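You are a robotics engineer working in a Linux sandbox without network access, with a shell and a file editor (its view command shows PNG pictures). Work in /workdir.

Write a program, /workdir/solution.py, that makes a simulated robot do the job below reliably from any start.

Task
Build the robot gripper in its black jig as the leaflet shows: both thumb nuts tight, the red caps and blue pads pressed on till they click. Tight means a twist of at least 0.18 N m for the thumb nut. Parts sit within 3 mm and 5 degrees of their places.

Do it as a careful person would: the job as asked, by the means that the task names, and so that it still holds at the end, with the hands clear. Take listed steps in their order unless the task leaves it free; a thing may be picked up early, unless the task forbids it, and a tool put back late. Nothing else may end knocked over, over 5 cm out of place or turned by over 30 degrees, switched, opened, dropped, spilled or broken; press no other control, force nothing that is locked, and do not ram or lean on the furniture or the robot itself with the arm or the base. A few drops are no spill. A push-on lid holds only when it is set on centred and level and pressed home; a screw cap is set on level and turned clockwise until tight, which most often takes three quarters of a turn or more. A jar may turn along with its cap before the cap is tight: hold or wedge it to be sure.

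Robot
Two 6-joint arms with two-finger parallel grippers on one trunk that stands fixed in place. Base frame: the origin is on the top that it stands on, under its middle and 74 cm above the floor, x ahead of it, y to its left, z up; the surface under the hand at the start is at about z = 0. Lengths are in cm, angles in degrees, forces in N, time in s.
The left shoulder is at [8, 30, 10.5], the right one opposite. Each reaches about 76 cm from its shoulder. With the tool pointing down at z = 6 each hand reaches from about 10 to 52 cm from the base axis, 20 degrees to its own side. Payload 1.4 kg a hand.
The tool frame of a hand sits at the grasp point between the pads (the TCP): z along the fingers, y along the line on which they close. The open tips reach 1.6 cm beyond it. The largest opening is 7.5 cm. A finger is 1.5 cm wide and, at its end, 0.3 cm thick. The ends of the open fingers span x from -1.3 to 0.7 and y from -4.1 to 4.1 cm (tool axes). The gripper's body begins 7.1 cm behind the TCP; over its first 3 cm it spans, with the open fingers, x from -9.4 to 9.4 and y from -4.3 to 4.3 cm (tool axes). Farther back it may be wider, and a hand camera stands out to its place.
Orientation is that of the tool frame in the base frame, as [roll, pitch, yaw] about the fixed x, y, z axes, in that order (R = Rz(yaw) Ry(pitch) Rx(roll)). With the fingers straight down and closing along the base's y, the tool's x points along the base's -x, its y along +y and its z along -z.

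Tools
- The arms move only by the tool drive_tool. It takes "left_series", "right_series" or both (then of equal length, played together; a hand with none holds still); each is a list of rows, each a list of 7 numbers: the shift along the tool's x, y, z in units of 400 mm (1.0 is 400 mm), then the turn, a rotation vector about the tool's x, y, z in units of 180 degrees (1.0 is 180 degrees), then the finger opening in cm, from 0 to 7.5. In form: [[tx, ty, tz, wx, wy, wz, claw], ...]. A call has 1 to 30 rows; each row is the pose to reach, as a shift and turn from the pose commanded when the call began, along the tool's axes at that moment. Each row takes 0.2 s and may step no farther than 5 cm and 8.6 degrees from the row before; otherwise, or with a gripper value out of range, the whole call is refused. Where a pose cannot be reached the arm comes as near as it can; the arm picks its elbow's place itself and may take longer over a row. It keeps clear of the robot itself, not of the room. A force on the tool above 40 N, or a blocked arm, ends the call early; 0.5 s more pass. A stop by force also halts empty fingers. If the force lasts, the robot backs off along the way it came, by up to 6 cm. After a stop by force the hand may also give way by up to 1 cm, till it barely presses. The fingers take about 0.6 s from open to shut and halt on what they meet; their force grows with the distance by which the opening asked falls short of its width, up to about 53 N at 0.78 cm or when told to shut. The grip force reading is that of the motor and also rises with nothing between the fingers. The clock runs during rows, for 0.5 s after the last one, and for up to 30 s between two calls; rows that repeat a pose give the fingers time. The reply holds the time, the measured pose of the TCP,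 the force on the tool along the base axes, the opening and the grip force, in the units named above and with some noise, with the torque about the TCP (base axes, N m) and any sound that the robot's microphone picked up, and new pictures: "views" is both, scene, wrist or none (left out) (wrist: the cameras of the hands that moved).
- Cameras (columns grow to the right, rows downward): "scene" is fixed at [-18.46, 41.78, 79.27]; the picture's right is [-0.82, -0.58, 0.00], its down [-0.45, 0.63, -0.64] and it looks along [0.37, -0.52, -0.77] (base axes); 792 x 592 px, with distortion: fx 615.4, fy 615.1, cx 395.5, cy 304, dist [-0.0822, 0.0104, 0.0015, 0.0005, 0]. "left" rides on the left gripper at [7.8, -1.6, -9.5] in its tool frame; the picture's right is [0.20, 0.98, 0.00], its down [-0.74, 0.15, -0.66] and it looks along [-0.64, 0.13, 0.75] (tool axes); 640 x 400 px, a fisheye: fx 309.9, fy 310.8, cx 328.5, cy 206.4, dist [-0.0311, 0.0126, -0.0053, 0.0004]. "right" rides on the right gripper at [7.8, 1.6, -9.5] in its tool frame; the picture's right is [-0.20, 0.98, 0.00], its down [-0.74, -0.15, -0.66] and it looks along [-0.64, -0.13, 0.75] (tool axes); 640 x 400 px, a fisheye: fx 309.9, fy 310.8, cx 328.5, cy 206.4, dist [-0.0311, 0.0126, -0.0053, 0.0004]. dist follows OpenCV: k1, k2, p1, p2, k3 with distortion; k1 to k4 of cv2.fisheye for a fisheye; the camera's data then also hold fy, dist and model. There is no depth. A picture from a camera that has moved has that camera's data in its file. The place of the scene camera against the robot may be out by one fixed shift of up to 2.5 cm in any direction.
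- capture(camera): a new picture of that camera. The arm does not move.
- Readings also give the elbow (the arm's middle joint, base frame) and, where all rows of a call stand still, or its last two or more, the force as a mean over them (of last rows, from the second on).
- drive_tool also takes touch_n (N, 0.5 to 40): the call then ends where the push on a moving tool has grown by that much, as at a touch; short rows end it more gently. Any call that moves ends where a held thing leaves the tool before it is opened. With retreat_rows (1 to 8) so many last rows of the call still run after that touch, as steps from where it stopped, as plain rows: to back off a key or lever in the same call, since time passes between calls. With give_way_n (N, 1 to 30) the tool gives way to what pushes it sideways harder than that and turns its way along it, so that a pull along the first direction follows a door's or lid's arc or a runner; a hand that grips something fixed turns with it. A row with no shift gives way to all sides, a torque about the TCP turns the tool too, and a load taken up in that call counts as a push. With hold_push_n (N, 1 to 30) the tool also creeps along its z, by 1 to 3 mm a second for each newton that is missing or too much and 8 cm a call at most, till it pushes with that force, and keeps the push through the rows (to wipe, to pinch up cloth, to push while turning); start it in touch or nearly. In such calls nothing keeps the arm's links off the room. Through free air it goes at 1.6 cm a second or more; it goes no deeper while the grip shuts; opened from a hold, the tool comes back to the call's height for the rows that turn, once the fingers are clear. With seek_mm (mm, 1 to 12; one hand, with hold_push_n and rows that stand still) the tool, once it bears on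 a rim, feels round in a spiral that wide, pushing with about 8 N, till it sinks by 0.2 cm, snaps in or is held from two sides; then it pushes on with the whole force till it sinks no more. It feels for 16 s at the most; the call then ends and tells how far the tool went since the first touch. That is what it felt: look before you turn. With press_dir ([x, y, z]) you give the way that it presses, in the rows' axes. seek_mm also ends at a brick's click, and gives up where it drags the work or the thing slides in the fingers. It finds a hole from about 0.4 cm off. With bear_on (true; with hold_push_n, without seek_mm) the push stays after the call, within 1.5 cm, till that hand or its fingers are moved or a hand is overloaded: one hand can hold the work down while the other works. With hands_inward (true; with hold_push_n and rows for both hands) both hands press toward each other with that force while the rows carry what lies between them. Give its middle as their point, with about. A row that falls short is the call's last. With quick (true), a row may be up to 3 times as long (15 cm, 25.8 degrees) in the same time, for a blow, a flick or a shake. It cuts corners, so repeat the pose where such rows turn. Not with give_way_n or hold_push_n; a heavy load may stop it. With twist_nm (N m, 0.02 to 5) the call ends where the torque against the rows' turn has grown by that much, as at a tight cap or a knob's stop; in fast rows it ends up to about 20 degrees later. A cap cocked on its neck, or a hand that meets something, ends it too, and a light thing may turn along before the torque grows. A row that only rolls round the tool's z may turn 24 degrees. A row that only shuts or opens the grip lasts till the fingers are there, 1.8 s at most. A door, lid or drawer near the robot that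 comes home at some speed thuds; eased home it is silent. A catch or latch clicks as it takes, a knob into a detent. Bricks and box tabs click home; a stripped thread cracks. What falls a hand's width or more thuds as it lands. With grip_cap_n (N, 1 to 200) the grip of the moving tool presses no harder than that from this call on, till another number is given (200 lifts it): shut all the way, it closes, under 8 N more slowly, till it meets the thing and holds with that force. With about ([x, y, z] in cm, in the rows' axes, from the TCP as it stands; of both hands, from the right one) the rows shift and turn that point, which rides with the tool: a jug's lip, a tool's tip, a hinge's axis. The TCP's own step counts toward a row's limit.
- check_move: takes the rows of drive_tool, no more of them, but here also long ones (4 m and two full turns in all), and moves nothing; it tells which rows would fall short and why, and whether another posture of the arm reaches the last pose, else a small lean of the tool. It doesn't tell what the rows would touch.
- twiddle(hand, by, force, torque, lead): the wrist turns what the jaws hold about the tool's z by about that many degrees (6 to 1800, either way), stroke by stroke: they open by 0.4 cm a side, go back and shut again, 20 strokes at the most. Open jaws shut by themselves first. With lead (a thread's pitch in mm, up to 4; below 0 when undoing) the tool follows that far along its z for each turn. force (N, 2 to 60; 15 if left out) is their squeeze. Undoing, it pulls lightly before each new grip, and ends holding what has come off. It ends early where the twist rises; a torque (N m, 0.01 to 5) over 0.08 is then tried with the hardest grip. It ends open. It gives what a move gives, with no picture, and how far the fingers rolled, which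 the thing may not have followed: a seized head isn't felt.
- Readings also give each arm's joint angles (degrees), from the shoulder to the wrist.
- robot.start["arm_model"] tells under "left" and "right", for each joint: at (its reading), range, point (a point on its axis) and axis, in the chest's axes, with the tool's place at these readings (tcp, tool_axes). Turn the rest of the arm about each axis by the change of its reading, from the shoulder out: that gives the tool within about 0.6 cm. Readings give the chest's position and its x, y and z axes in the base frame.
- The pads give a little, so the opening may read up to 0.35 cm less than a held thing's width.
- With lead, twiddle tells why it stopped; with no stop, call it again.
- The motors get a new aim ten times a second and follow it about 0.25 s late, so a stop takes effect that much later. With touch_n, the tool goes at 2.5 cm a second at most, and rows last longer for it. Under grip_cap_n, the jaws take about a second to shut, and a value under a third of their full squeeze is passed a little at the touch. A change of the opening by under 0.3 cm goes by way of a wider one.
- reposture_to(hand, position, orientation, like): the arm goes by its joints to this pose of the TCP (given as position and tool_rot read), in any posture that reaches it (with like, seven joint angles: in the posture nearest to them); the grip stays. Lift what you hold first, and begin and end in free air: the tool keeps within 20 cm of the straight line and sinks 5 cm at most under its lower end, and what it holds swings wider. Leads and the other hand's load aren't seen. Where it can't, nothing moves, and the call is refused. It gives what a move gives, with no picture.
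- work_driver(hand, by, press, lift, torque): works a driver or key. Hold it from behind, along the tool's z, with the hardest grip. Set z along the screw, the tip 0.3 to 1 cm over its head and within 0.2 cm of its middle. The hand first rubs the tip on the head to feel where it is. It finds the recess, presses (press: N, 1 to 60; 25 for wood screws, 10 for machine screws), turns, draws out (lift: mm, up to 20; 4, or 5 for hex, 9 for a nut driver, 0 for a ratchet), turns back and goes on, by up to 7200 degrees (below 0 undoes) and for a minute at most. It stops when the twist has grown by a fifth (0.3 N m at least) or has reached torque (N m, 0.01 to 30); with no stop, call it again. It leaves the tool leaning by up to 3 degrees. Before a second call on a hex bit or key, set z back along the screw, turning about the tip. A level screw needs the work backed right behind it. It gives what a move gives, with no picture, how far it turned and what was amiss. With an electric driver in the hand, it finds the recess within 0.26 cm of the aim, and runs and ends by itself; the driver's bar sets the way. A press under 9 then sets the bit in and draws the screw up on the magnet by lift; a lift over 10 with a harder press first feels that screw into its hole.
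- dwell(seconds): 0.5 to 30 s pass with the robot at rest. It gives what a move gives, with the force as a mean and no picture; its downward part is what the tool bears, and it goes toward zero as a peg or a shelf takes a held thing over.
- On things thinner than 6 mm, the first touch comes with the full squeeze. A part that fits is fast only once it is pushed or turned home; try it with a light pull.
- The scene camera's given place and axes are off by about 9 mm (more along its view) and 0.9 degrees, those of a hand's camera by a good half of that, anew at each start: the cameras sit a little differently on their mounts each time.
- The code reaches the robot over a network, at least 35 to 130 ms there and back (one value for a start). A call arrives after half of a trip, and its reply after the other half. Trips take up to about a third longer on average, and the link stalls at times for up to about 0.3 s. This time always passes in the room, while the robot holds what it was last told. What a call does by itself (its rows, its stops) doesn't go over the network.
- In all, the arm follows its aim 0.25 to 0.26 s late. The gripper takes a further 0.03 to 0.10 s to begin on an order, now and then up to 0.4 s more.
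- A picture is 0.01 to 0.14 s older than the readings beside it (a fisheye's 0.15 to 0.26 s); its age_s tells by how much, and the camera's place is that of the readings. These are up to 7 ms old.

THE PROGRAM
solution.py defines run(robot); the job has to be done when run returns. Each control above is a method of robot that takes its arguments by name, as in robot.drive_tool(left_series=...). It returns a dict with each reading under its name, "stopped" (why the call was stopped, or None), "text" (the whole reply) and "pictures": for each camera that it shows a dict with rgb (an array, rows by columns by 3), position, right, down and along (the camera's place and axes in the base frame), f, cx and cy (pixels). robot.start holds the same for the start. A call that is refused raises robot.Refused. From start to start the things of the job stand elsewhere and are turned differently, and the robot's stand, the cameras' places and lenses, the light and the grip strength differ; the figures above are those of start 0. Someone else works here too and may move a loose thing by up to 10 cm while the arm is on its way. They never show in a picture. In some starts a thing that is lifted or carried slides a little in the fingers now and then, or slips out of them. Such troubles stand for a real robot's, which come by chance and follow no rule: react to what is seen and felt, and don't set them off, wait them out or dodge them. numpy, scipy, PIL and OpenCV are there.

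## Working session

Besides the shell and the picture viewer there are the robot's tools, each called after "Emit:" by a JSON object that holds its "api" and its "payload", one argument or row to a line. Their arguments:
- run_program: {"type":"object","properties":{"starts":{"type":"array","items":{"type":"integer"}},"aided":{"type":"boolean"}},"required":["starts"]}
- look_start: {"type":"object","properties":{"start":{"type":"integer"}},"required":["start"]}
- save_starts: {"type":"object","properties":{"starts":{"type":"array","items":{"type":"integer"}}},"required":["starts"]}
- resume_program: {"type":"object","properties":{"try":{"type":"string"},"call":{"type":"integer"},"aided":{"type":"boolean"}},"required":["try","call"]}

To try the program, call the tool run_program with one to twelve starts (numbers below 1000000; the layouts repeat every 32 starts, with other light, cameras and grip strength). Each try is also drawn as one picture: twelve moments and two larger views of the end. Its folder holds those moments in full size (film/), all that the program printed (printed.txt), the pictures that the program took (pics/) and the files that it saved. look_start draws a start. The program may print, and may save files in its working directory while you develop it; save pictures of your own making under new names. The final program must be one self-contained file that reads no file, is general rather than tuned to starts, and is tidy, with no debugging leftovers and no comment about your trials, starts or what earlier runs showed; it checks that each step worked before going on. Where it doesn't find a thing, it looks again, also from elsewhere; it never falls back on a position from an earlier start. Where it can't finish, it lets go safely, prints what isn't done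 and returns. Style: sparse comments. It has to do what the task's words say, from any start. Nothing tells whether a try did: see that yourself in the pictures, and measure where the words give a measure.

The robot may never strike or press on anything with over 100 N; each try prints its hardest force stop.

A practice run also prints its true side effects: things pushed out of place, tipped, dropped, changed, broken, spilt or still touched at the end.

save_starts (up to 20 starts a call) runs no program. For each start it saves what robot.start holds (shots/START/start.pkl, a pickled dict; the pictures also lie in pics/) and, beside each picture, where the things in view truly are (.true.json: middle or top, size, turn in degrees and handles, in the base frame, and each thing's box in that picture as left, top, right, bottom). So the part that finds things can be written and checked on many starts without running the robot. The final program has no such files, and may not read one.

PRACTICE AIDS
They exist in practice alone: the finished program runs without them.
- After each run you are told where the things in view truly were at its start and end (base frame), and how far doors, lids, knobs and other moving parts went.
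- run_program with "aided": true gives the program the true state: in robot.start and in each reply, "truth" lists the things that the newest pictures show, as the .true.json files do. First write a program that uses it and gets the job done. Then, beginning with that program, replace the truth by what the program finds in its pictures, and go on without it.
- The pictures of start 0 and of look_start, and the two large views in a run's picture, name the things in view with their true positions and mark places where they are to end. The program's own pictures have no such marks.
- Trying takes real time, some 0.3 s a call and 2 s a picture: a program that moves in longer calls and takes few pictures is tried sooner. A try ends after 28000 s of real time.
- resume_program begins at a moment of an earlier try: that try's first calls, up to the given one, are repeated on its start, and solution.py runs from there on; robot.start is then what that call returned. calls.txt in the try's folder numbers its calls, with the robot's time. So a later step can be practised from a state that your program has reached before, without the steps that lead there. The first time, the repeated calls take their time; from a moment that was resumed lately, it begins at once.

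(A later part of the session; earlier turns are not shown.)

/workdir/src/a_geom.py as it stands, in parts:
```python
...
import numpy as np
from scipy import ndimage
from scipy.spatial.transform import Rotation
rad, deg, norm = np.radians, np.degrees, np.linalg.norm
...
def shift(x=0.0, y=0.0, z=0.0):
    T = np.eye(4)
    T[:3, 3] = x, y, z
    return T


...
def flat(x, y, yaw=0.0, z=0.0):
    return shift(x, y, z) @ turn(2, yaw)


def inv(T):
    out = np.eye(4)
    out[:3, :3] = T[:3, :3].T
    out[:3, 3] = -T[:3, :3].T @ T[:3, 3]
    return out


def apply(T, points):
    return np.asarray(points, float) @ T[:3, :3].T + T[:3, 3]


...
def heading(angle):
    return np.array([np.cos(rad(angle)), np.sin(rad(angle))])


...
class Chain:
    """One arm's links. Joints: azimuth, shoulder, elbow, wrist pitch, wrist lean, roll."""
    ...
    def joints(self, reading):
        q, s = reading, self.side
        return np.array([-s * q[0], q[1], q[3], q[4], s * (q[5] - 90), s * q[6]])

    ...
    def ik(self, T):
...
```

Emit:
{"api": "run_program", "payload": {
  "starts": [9,41,73]
}}

```text
start 9: the program ran to its end; ended at 367 s after 126 calls; force stops 0; side effects: none; picture: runs/006_start9/film.png
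truly, at the start (base frame, cm): gripper palm middle [14.6, -2.1, 2.1], turned -151.0 degrees; left gripper finger middle [49.2, 26.6, 1.7], turned 82.0 degrees; right gripper finger middle [40.5, 13.8, 1.7], turned -107.0 degrees; pivot pin middle [34.1, -23.7, 2.1], turned -87.0 degrees; finger link middle [43.0, -29.4, 0.5], turned -70.0 degrees; pivot pin middle [34.3, -27.3, 2.1], turned -87.0 degrees; finger link middle [24.6, -20.2, 0.5], turned 170.0 degrees; pivot pin middle [34.6, -30.9, 2.1], turned -87.0 degrees; finger link middle [37.6, -18.4, 0.5], turned 74.0 degrees; pivot pin middle [34.8, -34.5, 2.1], turned -87.0 degrees; finger link middle [23.0, -37.2, 0.5], turned 76.0 degrees; palm cover middle [10.2, 12.8, 0.4], turned -77.0 degrees; thumb nut middle [43.5, 33.1, 0.8], turned 37.0 degrees; finger pad middle [19.2, -14.1, 1.0], turned -154.0 degrees; pin cap middle [20.2, 9.3, 0.7], turned 152.0 degrees; pin cap middle [51.2, -43.3, 0.7], turned -154.0 degrees
truly, at the end (base frame, cm): gripper palm middle [14.6, -2.1, 2.1], turned -151.0 degrees; left gripper finger middle [49.2, 26.6, 1.7], turned 82.0 degrees; right gripper finger middle [40.5, 13.8, 1.7], turned -107.0 degrees; pivot pin middle [34.1, -23.7, 2.1], turned -87.0 degrees; finger link middle [43.0, -29.4, 0.5], turned -70.0 degrees; pivot pin middle [34.3, -27.3, 2.1], turned -87.0 degrees; finger link middle [24.6, -20.2, 0.5], turned 170.0 degrees; pivot pin middle [34.6, -30.9, 2.1], turned -87.0 degrees; finger link middle [37.6, -18.4, 0.5], turned 74.0 degrees; pivot pin middle [34.8, -34.5, 2.1], turned -87.0 degrees; finger link middle [23.0, -37.2, 0.5], turned 76.0 degrees; palm cover middle [10.2, 12.8, 0.4], turned -77.0 degrees; thumb nut middle [43.5, 33.1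, 0.8], turned 37.0 degrees; finger pad middle [19.2, -14.1, 1.0], turned -154.0 degrees; pin cap middle [20.2, 9.3, 0.7], turned 152.0 degrees; pin cap middle [51.2, -43.3, 0.7], turned -154.0 degrees

start 41: the program ran to its end; ended at 367 s after 126 calls; force stops 0; side effects: none; picture: runs/006_start41/film.png
truly, at the start (base frame, cm): gripper palm middle [14.6, -2.1, 2.1], turned -151.0 degrees; left gripper finger middle [49.2, 26.6, 1.7], turned 82.0 degrees; right gripper finger middle [40.5, 13.8, 1.7], turned -107.0 degrees; pivot pin middle [34.1, -23.7, 2.1], turned -87.0 degrees; finger link middle [43.0, -29.4, 0.5], turned -70.0 degrees; pivot pin middle [34.3, -27.3, 2.1], turned -87.0 degrees; finger link middle [24.6, -20.2, 0.5], turned 170.0 degrees; pivot pin middle [34.6, -30.9, 2.1], turned -87.0 degrees; finger link middle [37.6, -18.4, 0.5], turned 74.0 degrees; pivot pin middle [34.8, -34.5, 2.1], turned -87.0 degrees; finger link middle [23.0, -37.2, 0.5], turned 76.0 degrees; palm cover middle [10.2, 12.8, 0.4], turned -77.0 degrees; thumb nut middle [43.5, 33.1, 0.8], turned 37.0 degrees; finger pad middle [19.2, -14.1, 1.0], turned -154.0 degrees; pin cap middle [20.2, 9.3, 0.7], turned 152.0 degrees; thumb nut middle [30.2, 20.2, 0.8], turned -35.0 degrees
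truly, at the end (base frame, cm): gripper palm middle [14.6, -2.1, 2.1], turned -151.0 degrees; left gripper finger middle [49.2, 26.6, 1.7], turned 82.0 degrees; right gripper finger middle [40.5, 13.8, 1.7], turned -107.0 degrees; pivot pin middle [34.1, -23.7, 2.1], turned -87.0 degrees; finger link middle [43.0, -29.4, 0.5], turned -70.0 degrees; pivot pin middle [34.3, -27.3, 2.1], turned -87.0 degrees; finger link middle [24.6, -20.2, 0.5], turned 170.0 degrees; pivot pin middle [34.6, -30.9, 2.1], turned -87.0 degrees; finger link middle [37.6, -18.4, 0.5], turned 74.0 degrees; pivot pin middle [34.8, -34.5, 2.1], turned -87.0 degrees; finger link middle [23.0, -37.2, 0.5], turned 76.0 degrees; palm cover middle [10.2, 12.8, 0.4], turned -77.0 degrees; thumb nut middle [43.5, 33.1, 0.8], turned 37.0 degrees; finger pad middle [19.2, -14.1, 1.0], turned -154.0 degrees; pin cap middle [20.2, 9.3, 0.7], turned 152.0 degrees; pin cap middle [51.2, -43.3, 0.7], turned -154.0 degrees

start 73: the program ran to its end; ended at 372 s after 126 calls; force stops 0; side effects: none; picture: runs/006_start73/film.png
truly, at the start (base frame, cm): gripper palm middle [14.6, -2.1, 2.1], turned -151.0 degrees; left gripper finger middle [49.2, 26.6, 1.7], turned 82.0 degrees; right gripper finger middle [40.5, 13.8, 1.7], turned -107.0 degrees; pivot pin middle [34.1, -23.7, 2.1], turned -87.0 degrees; finger link middle [43.0, -29.4, 0.5], turned -70.0 degrees; pivot pin middle [34.3, -27.3, 2.1], turned -87.0 degrees; finger link middle [24.6, -20.2, 0.5], turned 170.0 degrees; pivot pin middle [34.6, -30.9, 2.1], turned -87.0 degrees; finger link middle [37.6, -18.4, 0.5], turned 74.0 degrees; pivot pin middle [34.8, -34.5, 2.1], turned -87.0 degrees; finger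 link middle [23.0, -37.2, 0.5], turned 76.0 degrees; palm cover middle [10.2, 12.8, 0.4], turned -77.0 degrees; thumb nut middle [43.5, 33.1, 0.8], turned 37.0 degrees; finger pad middle [19.2, -14.1, 1.0], turned -154.0 degrees; pin cap middle [20.2, 9.3, 0.7], turned 152.0 degrees; pin cap middle [51.2, -43.3, 0.7], turned -154.0 degrees
truly, at the end (base frame, cm): gripper palm middle [14.6, -2.1, 2.1], turned -151.0 degrees; left gripper finger middle [49.2, 26.6, 1.7], turned 82.0 degrees; right gripper finger middle [40.5, 13.8, 1.7], turned -107.0 degrees; pivot pin middle [34.1, -23.7, 2.1], turned -87.0 degrees; finger link middle [43.0, -29.4, 0.5], turned -70.0 degrees; pivot pin middle [34.3, -27.3, 2.1], turned -87.0 degrees; finger link middle [24.6, -20.2, 0.5], turned 170.0 degrees; pivot pin middle [34.6, -30.9, 2.1], turned -87.0 degrees; finger link middle [37.6, -18.4, 0.5], turned 74.0 degrees; pivot pin middle [34.8, -34.5, 2.1], turned -87.0 degrees; finger link middle [23.0, -37.2, 0.5], turned 76.0 degrees; palm cover middle [10.2, 12.8, 0.4], turned -77.0 degrees; thumb nut middle [43.5, 33.1, 0.8], turned 37.0 degrees; finger pad middle [19.2, -14.1, 1.0], turned -154.0 degrees; pin cap middle [20.2, 9.3, 0.7], turned 152.0 degrees; pin cap middle [51.2, -43.3, 0.7], turned -154.0 degrees
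```

```bash
cd /workdir; ls -l --time-style=full-iso runs/006*/solution.py runs/006*/log.pkl; cp src/a_geom.py geom.py; python3 - <<'E'
import pickle
from geom import *
np.set_printoptions(precision=2,suppress=True,linewidth=200)
def pose(r,h):
    T=shift(*r[h+'_position']);T[:3,:3]=Rotation.from_euler('xyz',r[h+'_tool_rot'],degrees=True).as_matrix();return T
for s in (9,41,73):
  st,log=pickle.load(open(f'runs/006_start{s}/log.pkl','rb'))
  for hh in ('right','left'):
    c=Chain(1 if hh=='left' else -1)
    for t in ('view','same','dither'):
        E=np.array([np.r_[pose(r,h)[:3,3]-C[:3,3],c.joints(r[h+'_joint angles'])-c.ik(C)] for tag,h,C,r in log if tag==t and h==hh])
        print(s,hh,t,E.mean(0),E.std(0))
st,log=pickle.load(open(f'runs/006_start9/log.pkl','rb'))
ims=[r['pictures'][h]['rgb'][::-1,::-1,::-1] for tag,h,C,r in log if tag=='view']
cv2.imwrite('v/a.png',np.vstack([np.hstack(ims[i*3:i*3+3]) for i in range(3)]))
E
```

```text
-rw-r--r-- 1 agent agent 66219126 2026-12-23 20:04:01.790535233 +0000 runs/006_start41/log.pkl
-rw-r--r-- 1 agent agent     7564 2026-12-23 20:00:34.531567107 +0000 runs/006_start41/solution.py
-rw-r--r-- 1 agent agent 66218813 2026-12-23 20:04:03.970535135 +0000 runs/006_start73/log.pkl
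-rw-r--r-- 1 agent agent     7564 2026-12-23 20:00:36.223895600 +0000 runs/006_start73/solution.py
-rw-r--r-- 1 agent agent 66219044 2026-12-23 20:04:02.870535185 +0000 runs/006_start9/log.pkl
-rw-r--r-- 1 agent agent     7564 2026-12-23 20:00:35.325224236 +0000 runs/006_start9/solution.py
9 right view [ 0.04 -0.03 -0.02 -0.04  0.01  0.03 -0.01 -0.06  0.04] [0.11 0.11 0.19 0.19 0.34 0.37 0.4  0.26 0.21]
9 right same [-0.18  0.03  0.07  0.15 -0.01 -0.1   0.3   0.24  0.28] [0.05 0.08 0.16 0.15 0.18 0.3  0.21 0.11 0.14]
9 right dither [-0.   -0.04 -0.05 -0.01  0.02  0.11 -0.05 -0.06  0.02] [0.07 0.06 0.15 0.05 0.14 0.35 0.24 0.07 0.15]
9 left view [ 0.01  0.03 -0.03  0.05  0.    0.01  0.01 -0.02 -0.04] [0.12 0.11 0.2  0.22 0.36 0.36 0.32 0.22 0.32]
9 left same [ 0.1   0.13  0.14  0.18 -0.01 -0.28  0.37  0.17  0.22] [0.07 0.05 0.09 0.08 0.22 0.45 0.31 0.11 0.17]
9 left dither [ 0.    0.02 -0.04  0.04  0.11 -0.08  0.06 -0.04 -0.07] [0.05 0.06 0.1  0.09 0.13 0.26 0.17 0.08 0.12]
41 right view [ 0.02 -0.02  0.01 -0.06  0.01 -0.04  0.06  0.05  0.09] [0.11 0.11 0.17 0.2  0.28 0.26 0.42 0.29 0.23]
41 right same [-0.17  0.07  0.09  0.18  0.14 -0.35  0.49  0.28  0.26] [0.1  0.06 0.11 0.1  0.27 0.41 0.2  0.06 0.08]
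41 right dither [ 0.   -0.02 -0.02 -0.06  0.06 -0.04  0.05  0.13  0.14] [0.06 0.05 0.06 0.08 0.11 0.1  0.08 0.1  0.16]
41 left view [ 0.    0.02 -0.02  0.02  0.01  0.04  0.   -0.03 -0.04] [0.07 0.11 0.18 0.16 0.33 0.39 0.39 0.2  0.28]
41 left same [ 0.08  0.14  0.14  0.14 -0.03 -0.25  0.38  0.25  0.23] [0.05 0.06 0.12 0.1  0.23 0.39 0.31 0.07 0.13]
41 left dither [ 0.02 -0.01  0.02  0.02  0.09 -0.19  0.13 -0.06 -0.11] [0.05 0.05 0.08 0.07 0.14 0.3  0.17 0.1  0.06]
73 right view [ 0.02 -0.03 -0.07 -0.04  0.05  0.07 -0.04  0.    0.03] [0.11 0.13 0.16 0.19 0.33 0.26 0.27 0.25 0.18]
73 right same [-0.2   0.05  0.03  0.2   0.11 -0.18  0.39  0.21  0.27] [0.04 0.05 0.14 0.07 0.11 0.22 0.14 0.07 0.08]
73 right dither [ 0.02 -0.04 -0.02 -0.03  0.02  0.03  0.01 -0.06  0.11] [0.05 0.04 0.09 0.07 0.12 0.19 0.09 0.08 0.13]
73 left view [-0.01 -0.01 -0.03 -0.   -0.01  0.07 -0.11 -0.05 -0.02] [0.09 0.11 0.17 0.19 0.39 0.53 0.4  0.2  0.33]
73 left same [ 0.06  0.14  0.05  0.11 -0.1   0.05  0.1   0.22  0.24] [0.05 0.07 0.09 0.07 0.24 0.34 0.2  0.09 0.1 ]
73 left dither [-0.   -0.01 -0.01 -0.01  0.04 -0.02  0.01 -0.02 -0.07] [0.05 0.05 0.1  0.06 0.11 0.32 0.18 0.09 0.08]
```

View /workdir/v/a.png

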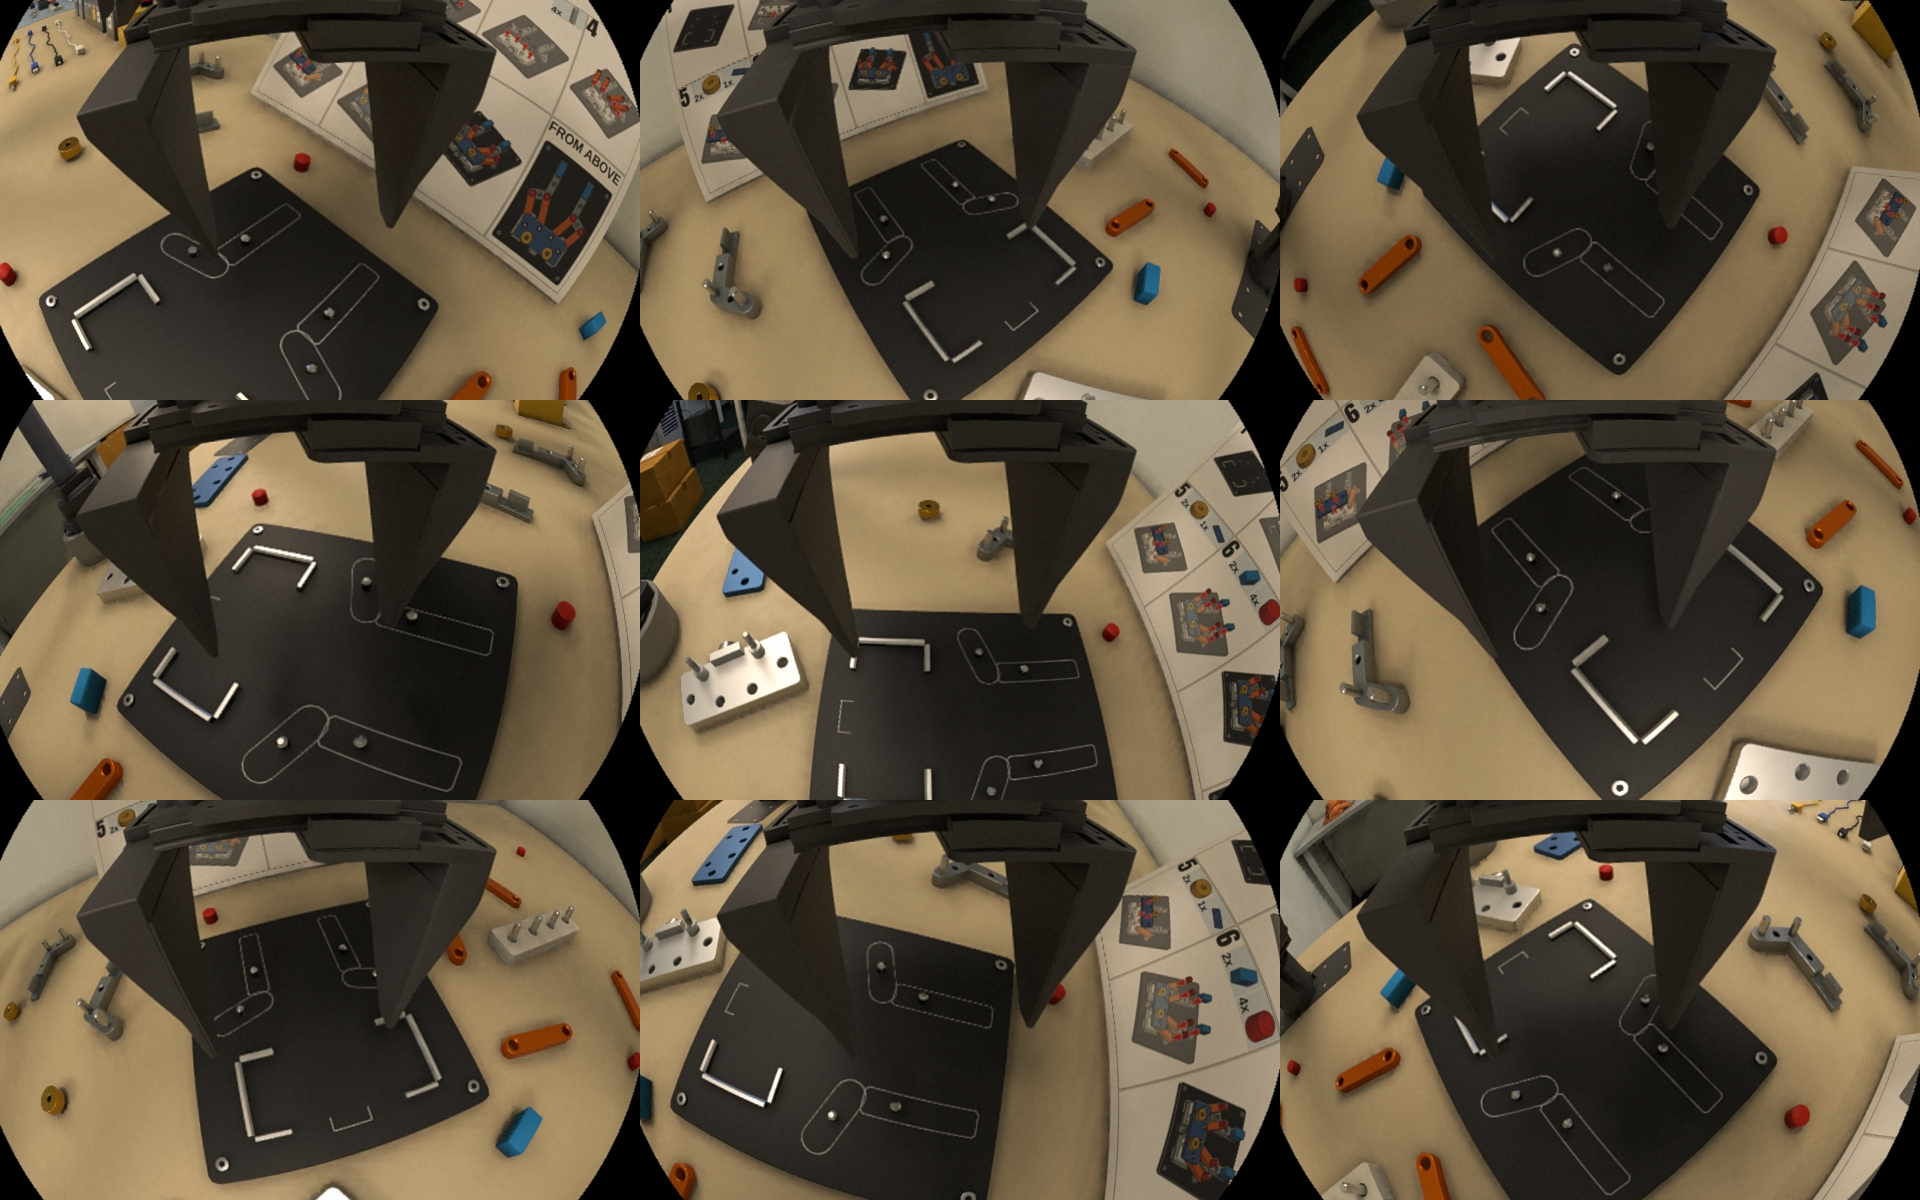

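```bash
cd /workdir; cat > src/b_cam.py <<'E'


# ---------------------------------------------------------------- cameras

class Lens:
    def __init__(self, picture):
        self.f = np.array([picture["f"], picture["fy"]])
        self.c = np.array([picture["cx"], picture["cy"]])
        self.k = np.asarray(picture["dist"], float)
        self.fisheye = picture["model"] == "fisheye"
        self.size = picture["rgb"].shape[1::-1]

    def project(self, p):
        x, y, z = p[..., 0], p[..., 1], p[..., 2]
        k = self.k
        if self.fisheye:
            r = np.hypot(x, y) + 1e-9
            t = np.minimum(np.arctan2(r, z), 1.6)
            s = t * t
            g = t * (1 + s * (k[0] + s * (k[1] + s * (k[2] + s * k[3])))) / r
            return np.stack([x * g, y * g], -1) * self.f + self.c
        z = np.maximum(z, 1e-3)
        x, y = x / z, y / z
        s = np.minimum(x * x + y * y, 1.5)
        g = 1 + s * (k[0] + s * (k[1] + s * k[4]))
        return np.stack([x * g + 2 * k[2] * x * y + k[3] * (s + 2 * x * x),
                         y * g + 2 * k[3] * x * y + k[2] * (s + 2 * y * y)], -1) * self.f + self.c

    def rays(self, pixels):
        pixels = np.asarray(pixels, float)
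        K = np.array([[self.f[0], 0, self.c[0]], [0, self.f[1], self.c[1]], [0, 0, 1]])
        undo = cv2.fisheye.undistortPoints if self.fisheye else cv2.undistortPoints
        xy = undo(pixels.reshape(-1, 1, 2), K, self.k).reshape(pixels.shape)
        d = np.concatenate([xy, np.ones_like(xy[..., :1])], -1)
        return d / norm(d, axis=-1, keepdims=True)


def given_pose(picture):
    T = shift(*picture["position"])
    axes = np.array([picture["right"], picture["down"], picture["along"]], float).T
    T[:3, :3] = Rotation.from_matrix(axes).as_matrix()
    return T


def read_pose(reply, hand):
    T = shift(*reply[hand + "_position"])
    T[:3, :3] = Rotation.from_euler("xyz", reply[hand + "_tool_rot"], degrees=True).as_matrix()
    return T


def sample(image, pixels):
    p = pixels.reshape(-1, 2).astype(np.float32)
    n = len(p)
    p = np.vstack([p, np.zeros((-n % 512, 2), np.float32)]).reshape(-1, 512, 2)
    out = cv2.remap(image, p, None, cv2.INTER_LINEAR, borderMode=cv2.BORDER_REPLICATE)
    return out.reshape(-1, *image.shape[2:])[:n].reshape(pixels.shape[:-1] + image.shape[2:])
E
cat src/a_geom.py src/b_cam.py > geom.py
cat > dev.py <<'E'
import pickle,json
from geom import *
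np.set_printoptions(precision=2,suppress=True,linewidth=200)
def ortho(rgb,lens,cam,F,xr,yr,ppc):
    """picture of plane z=0 of frame F; image up=+y of F, right=+x"""
    xs=np.arange(xr[0],xr[1],1/ppc);ys=np.arange(yr[1],yr[0],-1/ppc)
    X,Y=np.meshgrid(xs,ys);P=np.stack([X,Y,0*X],-1)
    uv=lens.project(apply(inv(cam)@F,P)).astype(np.float32)
    return cv2.remap(rgb,uv,None,cv2.INTER_CUBIC)
def grid(im,xr,yr,ppc,step=1,col=(0,255,0)):
    im=im.copy()
    for x in np.arange(np.ceil(xr[0]),xr[1],step):
        for y in np.arange(np.ceil(yr[0]),yr[1],step):
            cv2.circle(im,(int(round((x-xr[0])*ppc)),int(round((yr[1]-y)*ppc))),1,col,-1)
        cv2.putText(im,'%g'%x,(int((x-xr[0])*ppc)-5,12),0,.35,col,1)
    for y in np.arange(np.ceil(yr[0]),yr[1],step): cv2.putText(im,'%g'%y,(0,int((yr[1]-y)*ppc)+4),0,.35,col,1)
    return im
def sheet(ims,cols,fn='v/a.png'):
    H=max(i.shape[0] for i in ims);W=max(i.shape[1] for i in ims)
    ims=[cv2.copyMakeBorder(np.ascontiguousarray(i),0,H-i.shape[0],0,W-i.shape[1],0) for i in ims]
    while len(ims)%cols: ims.append(np.zeros_like(ims[0]))
    cv2.imwrite(fn,np.vstack([np.hstack(ims[i:i+cols]) for i in range(0,len(ims),cols)])[:,:,::-1])
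E
python3 - <<'E'
from dev import *
st,log=pickle.load(open(f'runs/006_start9/log.pkl','rb'))
V=[(h,r) for tag,h,C,r in log if tag=='view']
ims=[]
for h,r in [V[i] for i in (0,3,4,6,30,33)]:
    p=r['pictures'][h]
    ims.append(grid(ortho(p['rgb'],Lens(p),given_pose(p),flat(33,-1,-90,.8),(-14,14),(-14,14),20),(-14,14),(-14,14),20,2))
sheet(ims,3)
E
```

```text
(no output)
```

View /workdir/v/a.png

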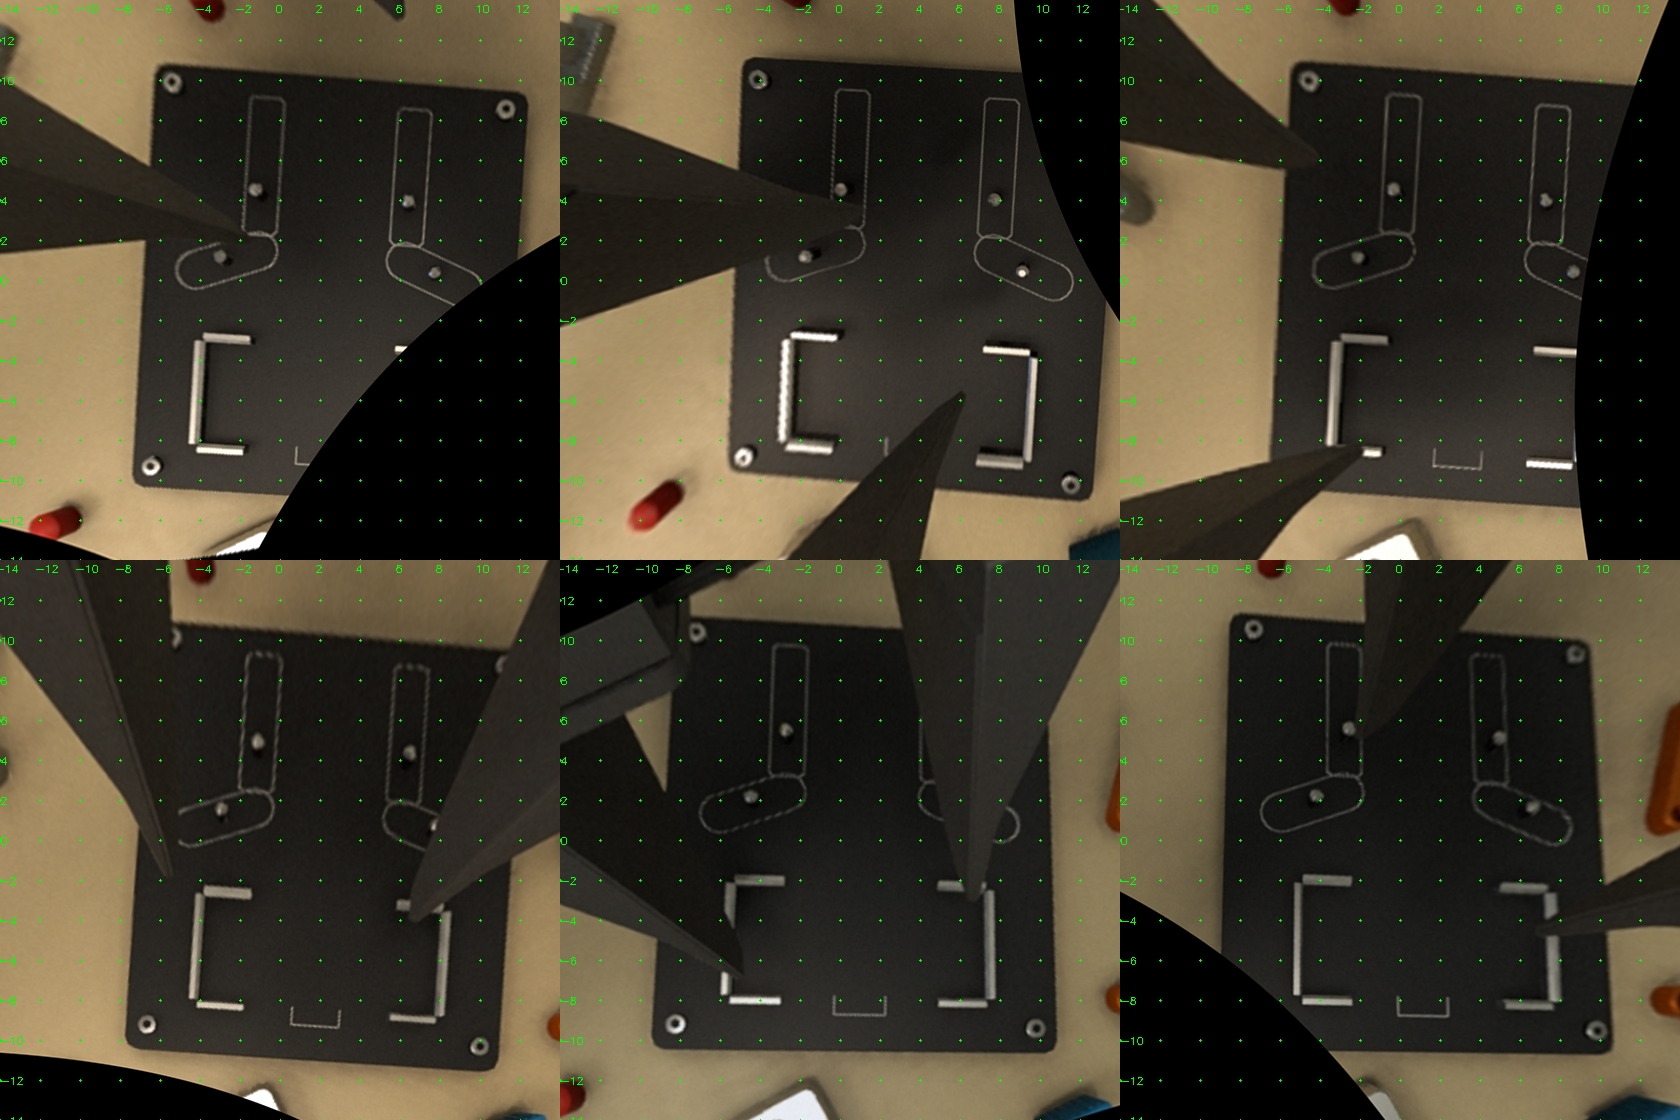

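```bash
cd /workdir; python3 - <<'E'
from dev import *
st,log=pickle.load(open(f'runs/006_start9/log.pkl','rb'))
V=[r['pictures'][h]['rgb'][::-1,::-1] for tag,h,C,r in log if tag=='view']
z=lambda im,x,y,w=160,h=120:cv2.resize(im[y:y+h,x:x+w],None,fx=4,fy=4,interpolation=cv2.INTER_CUBIC)
L=lambda f:cv2.imread('runs/004_start0/pics/'+f)[::-1,::-1,::-1]
sheet([z(V[7],50,220),z(V[7],150,260),z(V[4],30,220),z(L('075_left.png'),240,160),z(L('075_left.png'),240,250),z(L('057_left.png'),270,130),z(L('057_left.png'),260,220),z(L('047_right.png'),220,190),z(L('061_left.png'),260,170)],3)
E
```

```text
(no output)
```

View /workdir/v/a.png

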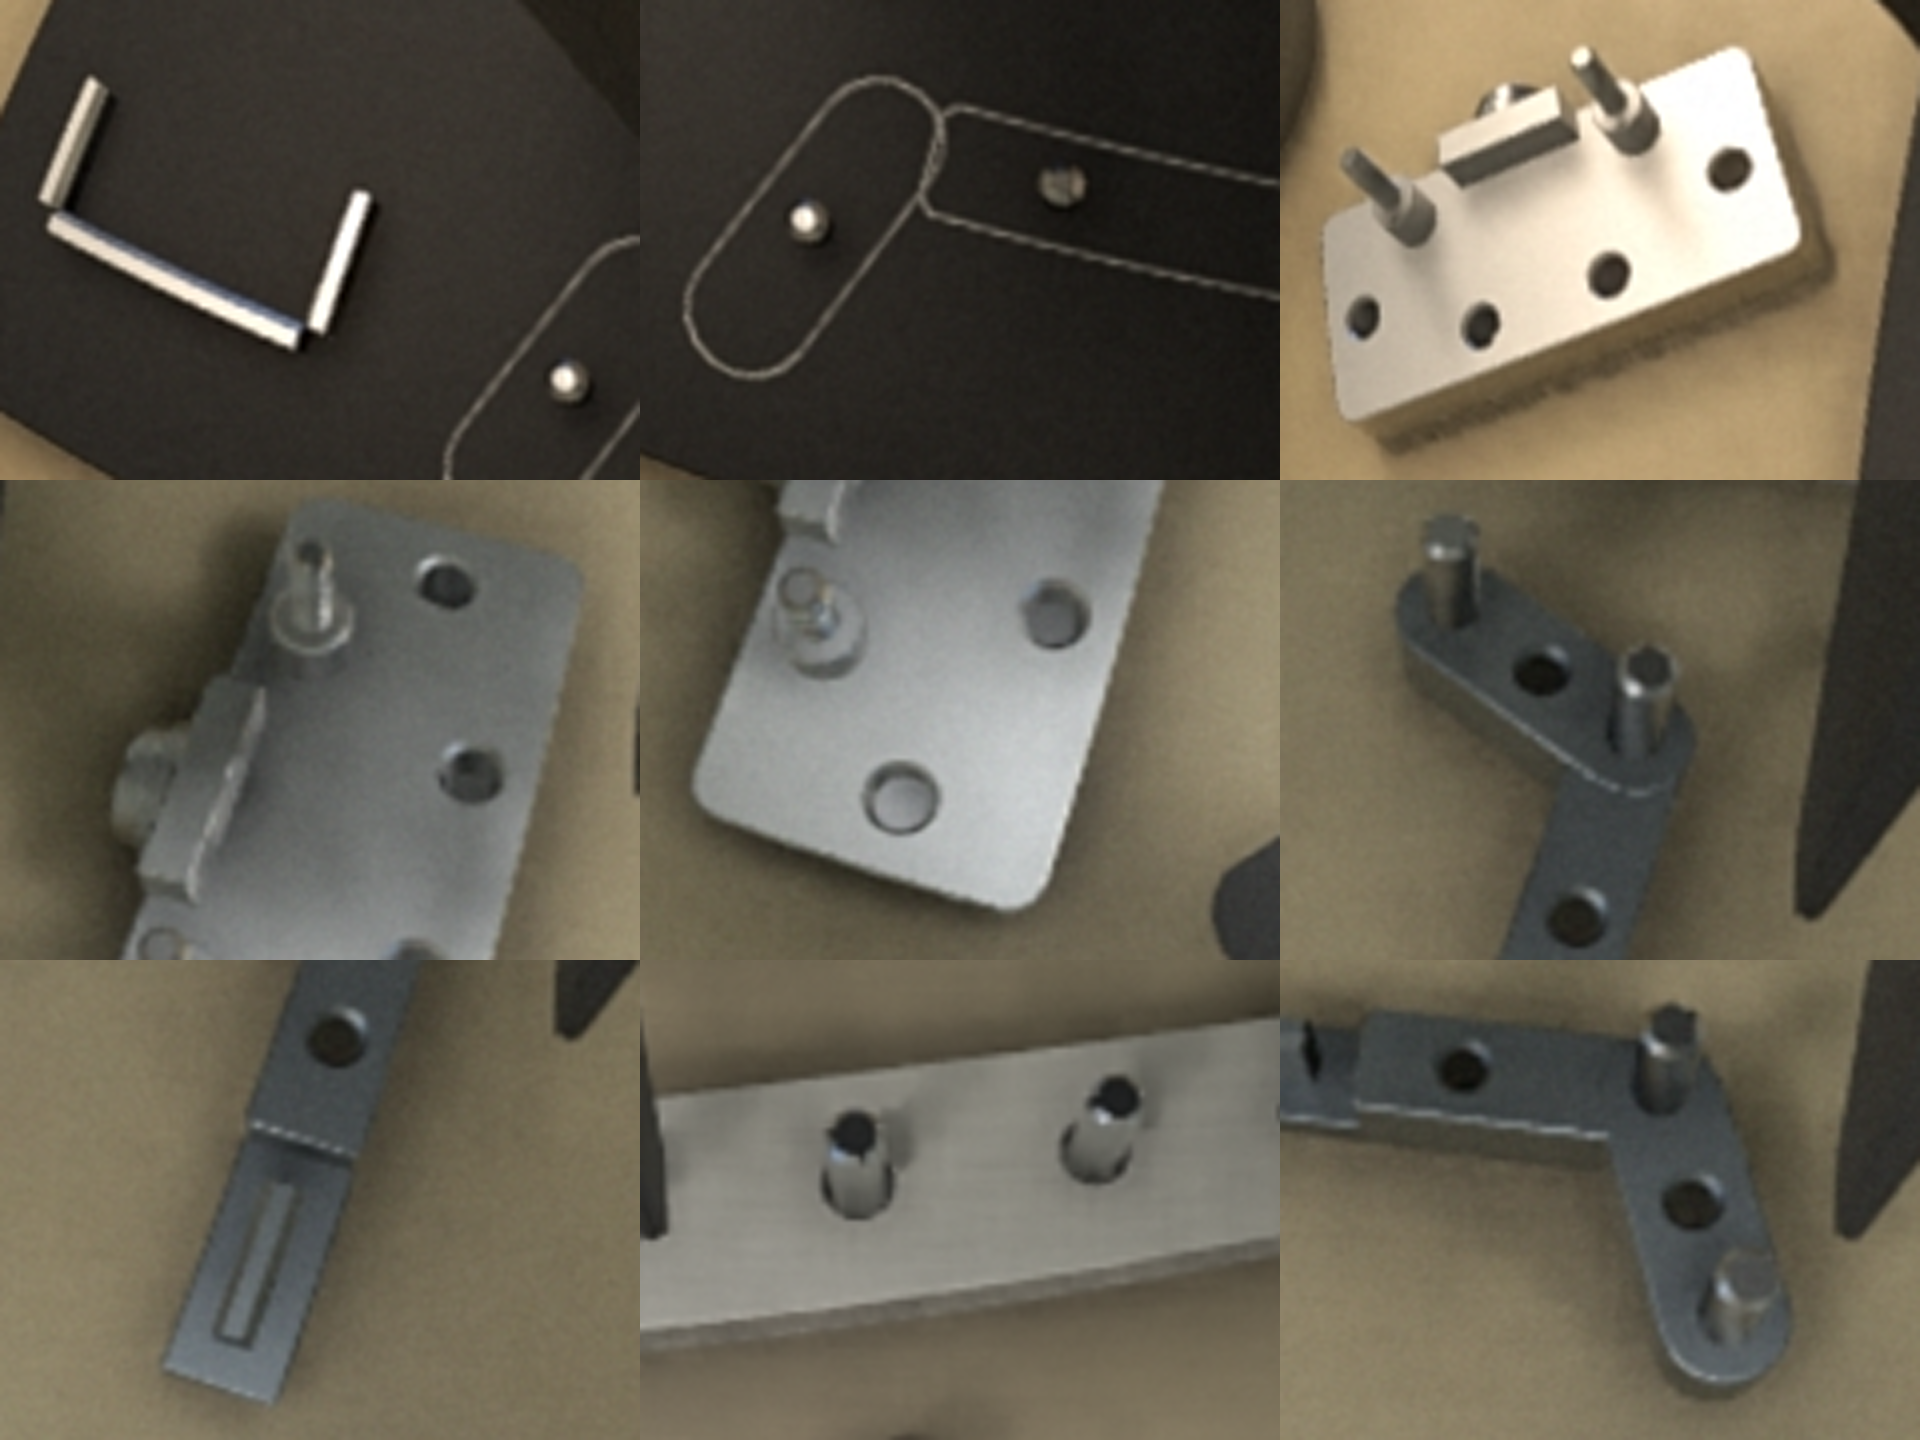

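```bash
cd /workdir; sed -i 's/^from scipy import ndimage/from scipy import ndimage\nfrom scipy.spatial import ConvexHull/' src/a_geom.py; cat > src/c_edges.py <<'E'


# ---------------------------------------------------------------- shapes and their outlines

ANY, DARK, BRIGHT, LINE = 0, 1, -1, 2   # what lies inside an edge; LINE is a thin bright mark


def arc(centre, r, a0=0.0, a1=360.0, n=20):
    return np.asarray(centre) + r * heading(np.linspace(a0, a1, n, endpoint=a1 - a0 < 360)).T


def rounded(x0, x1, y0, y1, r):
    corners = (x1 - r, y1 - r), (x0 + r, y1 - r), (x0 + r, y0 + r), (x1 - r, y0 + r)
    return np.vstack([arc(c, r, 90 * i, 90 * i + 90, 5 if r else 1) for i, c in enumerate(corners)])


def stadium(a, b, r):
    way = deg(np.arctan2(b[1] - a[1], b[0] - a[0]))
    return np.vstack([arc(b, r, way - 90, way + 90, 11), arc(a, r, way + 90, way + 270, 11)])


def lifted(outline, z):
    return np.c_[outline, np.full(len(outline), float(z))]


class Shape:
    """Convex solids and surface marks, with points sampled along their edges."""

    def __init__(self, step=0.2):
        self.step = step
        self.solids, self.corners, self.rows = [], [], []

    def edge(self, a, b, na, nb, kind, crease):
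        length = norm(b - a)
        n = max(1, int(length / self.step + 0.37))
        for t in (np.arange(n) + 0.5) / n:
            self.rows.append([*(a + t * (b - a)), *((b - a) / length), *na, *nb,
                              kind, crease, length / n / 0.2, len(self.solids)])

    def hull(self, points, kind=ANY, crease=True, drawn=True):
        hull = ConvexHull(points)
        p, normals = hull.points, hull.equations[:, :3]
        edges = {}
        for i, face in enumerate(hull.simplices):
            for k, j in enumerate(hull.neighbors[i]):
                if i < j and normals[i] @ normals[j] < 0.9999:
                    edges[tuple(sorted(np.delete(face, k)))] = normals[i], normals[j]
        for (a, b), (na, nb) in sorted(edges.items()) if drawn else ():
            self.edge(p[a], p[b], na, nb, kind, crease and na @ nb < 0.5)
        self.solids.append(np.unique(hull.equations.round(5), axis=0))
        self.corners.append(p[hull.vertices])
        return self

    def prism(self, outline, z0, z1, **how):
        return self.hull(np.vstack([lifted(outline, z0), lifted(outline, z1)]), **how)

    def post(self, centre, r, z0, z1, taper=0.0, **how):
        rings = [lifted(arc(centre, r), z0), lifted(arc(centre, r), z1 - taper)]
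        return self.hull(np.vstack(rings + [lifted(arc(centre, r - taper), z1)] * (taper > 0)), **how)

    def mark(self, outline, z, kind=ANY, closed=True):
        p = lifted(outline, z)
        for a, b in zip(p, np.roll(p, -1, 0)) if closed else zip(p, p[1:]):
            self.edge(a, b, np.cross(b - a, (0, 0, 1)) / norm(b - a), (0, 0, 1), kind, 2)
        return self

    def done(self):
        r = np.array(self.rows).reshape(-1, 16)
        keep = np.ones(len(r), bool)
        for i, planes in enumerate(self.solids):
            for a, b in ((r[:, 6:9], r[:, 9:12]), (r[:, 9:12], r[:, 6:9])):
                inside = ((r[:, :3] + 0.06 * a - 0.03 * b) @ planes[:, :3].T + planes[:, 3] < 0).all(1)
                keep &= ~inside | (r[:, 15] == i) | (r[:, 13] == 2)
        r = r[keep]
        self.p, self.t, self.na, self.nb = r[:, :3], r[:, 3:6], r[:, 6:9], r[:, 9:12]
        self.kind, self.crease, self.weight = r[:, 12], r[:, 13], r[:, 14]
        self.planes = np.vstack(self.solids)
        self.starts = np.cumsum([0] + [len(s) for s in self.solids[:-1]])
        self.points = np.vstack(self.corners)
        return self

    def hides(self, eye, points, grow=-0.02):
        """Which of the points this shape hides from the eye (both in its own frame)."""
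        at_eye = self.planes[:, :3] @ eye + self.planes[:, 3] - grow
        at_point = points @ self.planes[:, :3].T + self.planes[:, 3] - grow
        cross = at_eye / (at_eye - at_point + 1e-12)
        enter = np.where(at_eye > 0, np.where(at_point > 0, 2.0, cross), 0.0)
        leave = np.where((at_eye <= 0) & (at_point > 0), cross, 1.0)
        return (np.maximum.reduceat(enter, self.starts, 1) < np.minimum.reduceat(leave, self.starts, 1)).any(1)


class Picture:
    def __init__(self, picture):
        self.rgb = picture["rgb"]
        self.lens = Lens(picture)
        self.given = given_pose(picture)
        mix = np.array([[0.33, 0.45, 0.22], [0.9, -0.9, 0.0], [0.45, 0.45, -0.9]], np.float32)
        self.colour = cv2.transform(cv2.GaussianBlur(self.rgb.astype(np.float32), (0, 0), 0.6), mix)

    def shows(self, uv, margin=4):
        w, h = self.lens.size
        ok = (uv > margin).all(-1) & (uv < np.array([w, h]) - 1 - margin).all(-1)
        return ok & (norm(uv - self.lens.c, axis=-1) < 312 - margin) if self.lens.fisheye else ok


class Trace:
    """The edges of a shape that a picture should show, and the picture's edges near them.

    `pose` and the poses of the `blockers` (shape, pose, margin) are in the camera's frame.
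    """

    def __init__(self, picture, shape, pose, blockers=(), every=1):
        self.picture = picture
        eye = inv(pose)[:3, 3]
        sight = eye - shape.p
        fa, fb = (shape.na * sight).sum(1), (shape.nb * sight).sum(1)
        rim = (fa * fb < 0) & (shape.crease < 2)
        drawn = rim | (shape.crease == 1) & (fa > 0) & (fb > 0) | (shape.crease == 2) & (fb > 0)
        i = np.flatnonzero(drawn)[::every]
        self.whole = shape.weight[i].sum()
        i = i[picture.shows(picture.lens.project(apply(pose, shape.p[i])))]
        i = i[~shape.hides(eye, shape.p[i])]
        for other, place, margin in blockers:
            back = inv(place)
            i = i[~other.hides(back[:3, 3], apply(back @ pose, shape.p[i]), margin)]
        self.index, self.p, self.weight, self.rim = i, shape.p[i], shape.weight[i], rim[i]
        mark = shape.crease[i] == 2
        self.kind = np.where(self.rim | mark, shape.kind[i], ANY)
        self.uv = self.pixels(pose)
        along = picture.lens.project(apply(pose, self.p + 0.01 * shape.t[i])) - self.uv
        self.along = along / (norm(along, axis=1, keepdims=True) + 1e-9)
        self.normal = self.along[:, ::-1] * (1, -1)
        out = shape.na[i] + shape.nb[i] * ~mark[:, None]
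        out = picture.lens.project(apply(pose, self.p + 0.01 * out)) - self.uv
        self.normal *= np.where((out * self.normal).sum(1) < 0, -1, 1)[:, None]
        self.weight = self.weight * np.clip(norm(along, axis=1) * 100 * norm(sight[i], axis=1)
                                            / picture.lens.f[0], 0, 1)

    def pixels(self, pose):
        return self.picture.lens.project(apply(pose, self.p))

    def profile(self, reach):
        """Edge strength at whole pixels along each normal."""
        s = np.arange(-reach - 2, reach + 3)
        at = self.uv[:, None] + s[:, None] * self.normal[:, None]
        c = sum(sample(self.picture.colour, at + k * self.along[:, None]) for k in (-1.2, 0, 1.2)) / 3
        slope = (c[:, 3:-1] - c[:, 1:-3]) / 2
        light = c[..., 0]
        ridge = light[:, 2:-2] - np.maximum(light[:, :-4], light[:, 4:]) / 2 - (light[:, :-4] + light[:, 4:]) / 4
        kind = self.kind[:, None]
        strength = np.where(kind == ANY, norm(slope, axis=2), np.where(kind == LINE, ridge, slope[..., 0] * kind))
        return strength, np.sqrt(light[:, 2:-2] / 100 + 0.2)

    def search(self, reach):
        strength, scale = self.profile(reach + 1)
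        a, b, c = strength[:, :-2], strength[:, 1:-1], strength[:, 2:]
        peak = np.where((b > a) & (b >= c), b / scale[:, 1:-1], 0)
        place = np.arange(-reach, reach + 1) + 0.5 * (a - c) / np.minimum(a - 2 * b + c, -1e-6)
        best = np.argsort(-peak, axis=1)[:, :4]
        self.offsets = np.clip(np.take_along_axis(place, best, 1), -reach - 1, reach + 1)
        peak = np.maximum(np.take_along_axis(peak, best, 1) - 1.5, 0)
        self.strengths = peak / (peak + 5) * np.sqrt(peak / (peak[:, :1] + 1e-6))
        return self

    def moved(self, pose):
        return ((self.pixels(pose) - self.uv) * self.normal).sum(1)

    def match(self, moved, spread):
        """Each point's distance to its likely edge, and how likely that edge is."""
        gap = self.offsets - moved[:, None]
        like = self.strengths * np.exp(-0.5 * (gap / spread) ** 2)
        total = like.sum(1)
        return (like * gap).sum(1) / (total + 1e-9), total / (total + 0.15)

    def support(self, pose):
        """The share of the outline in view that lies on an edge of the picture."""
        return float(self.weight @ self.match(self.moved(pose), 0.8)[1] / (self.weight.sum() + 1e-9))
E
cat src/a_geom.py src/b_cam.py src/c_edges.py > geom.py
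cat >> dev.py <<'E'
def draw(pic,traces,scale=3,box=None,pad=25):
    if box is None:
        uv=np.vstack([t.uv for t in traces]+[np.zeros((0,2))]); 
        if len(uv)==0: uv=np.array([[300,180],[340,220]])
        lo=np.maximum(uv.min(0)-pad,0).astype(int);hi=(uv.max(0)+pad).astype(int);box=(*lo,*hi)
    x0,y0,x1,y1=box
    im=cv2.resize(pic.rgb[y0:y1,x0:x1],None,fx=scale,fy=scale,interpolation=cv2.INTER_CUBIC)
    for t in traces:
        w=t.match(np.zeros(len(t.uv)),.8)[1] if hasattr(t,'offsets') else np.ones(len(t.uv))
        for (u,v),k in zip(t.uv,w):
            cv2.circle(im,(int(((u-x0+.5)*scale-.5)*8),int(((v-y0+.5)*scale-.5)*8)),6,(0,255,0) if k>.4 else (255,0,255),-1,cv2.LINE_AA,3)
    return im
E
cat > jigba.py <<'E'
from dev import *
def jig_shape(g):
    s=Shape(0.3)
    s.prism(rounded(-g['w'],g['w'],g['y0'],g['y1'],g['rc']),-g['th'],0,kind=DARK,crease=False)
    for m in (1,-1):
        s.mark(rounded(m*g['ax']-g['aw'],m*g['ax']+g['aw'],g['a0'],g['a1'],g['ar']),0,LINE)
        s.mark(stadium((m*g['k0x'],g['k0y']),(m*g['k1x'],g['k1y']),g['kr']),0,LINE)
        for y in (g['s0'],g['s1']): s.mark(arc((m*g['sx'],y),g['sr'],n=12),g['sz'],BRIGHT)
    s.mark(np.array([(-g['bx'],g['b1']),(-g['bx'],g['b0']),(g['bx'],g['b0']),(g['bx'],g['b1'])]),0,LINE,False)
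    return s.done()
G=dict(w=9.3,y0=-10.6,y1=10.6,rc=.6,th=.6,ax=3.7,aw=.87,a0=2.0,a1=9.,ar=.3,k0x=3.7,k0y=1.2,k1x=6.9,k1y=0.1,kr=1.05,sx=8.4,s0=-9.7,s1=9.7,sr=.45,sz=.1,bx=1.2,b0=-9.3,b1=-8.4)
if __name__=='__main__':
    st,log=pickle.load(open(f'runs/006_start9/log.pkl','rb'))
    V=[(h,r) for tag,h,C,r in log if tag=='view']
    S=jig_shape(G);ims=[]
    for h,r in [V[i] for i in (0,4)]:
        p=Picture(r['pictures'][h]);F=flat(33,-2.6,-93.5,.8)
        ims.append(draw(p,[Trace(p,S,inv(p.given)@F)],1.5,(0,0,640,400)))
    sheet(ims,2)
E
python3 jigba.py
```

```text
(no output)
```

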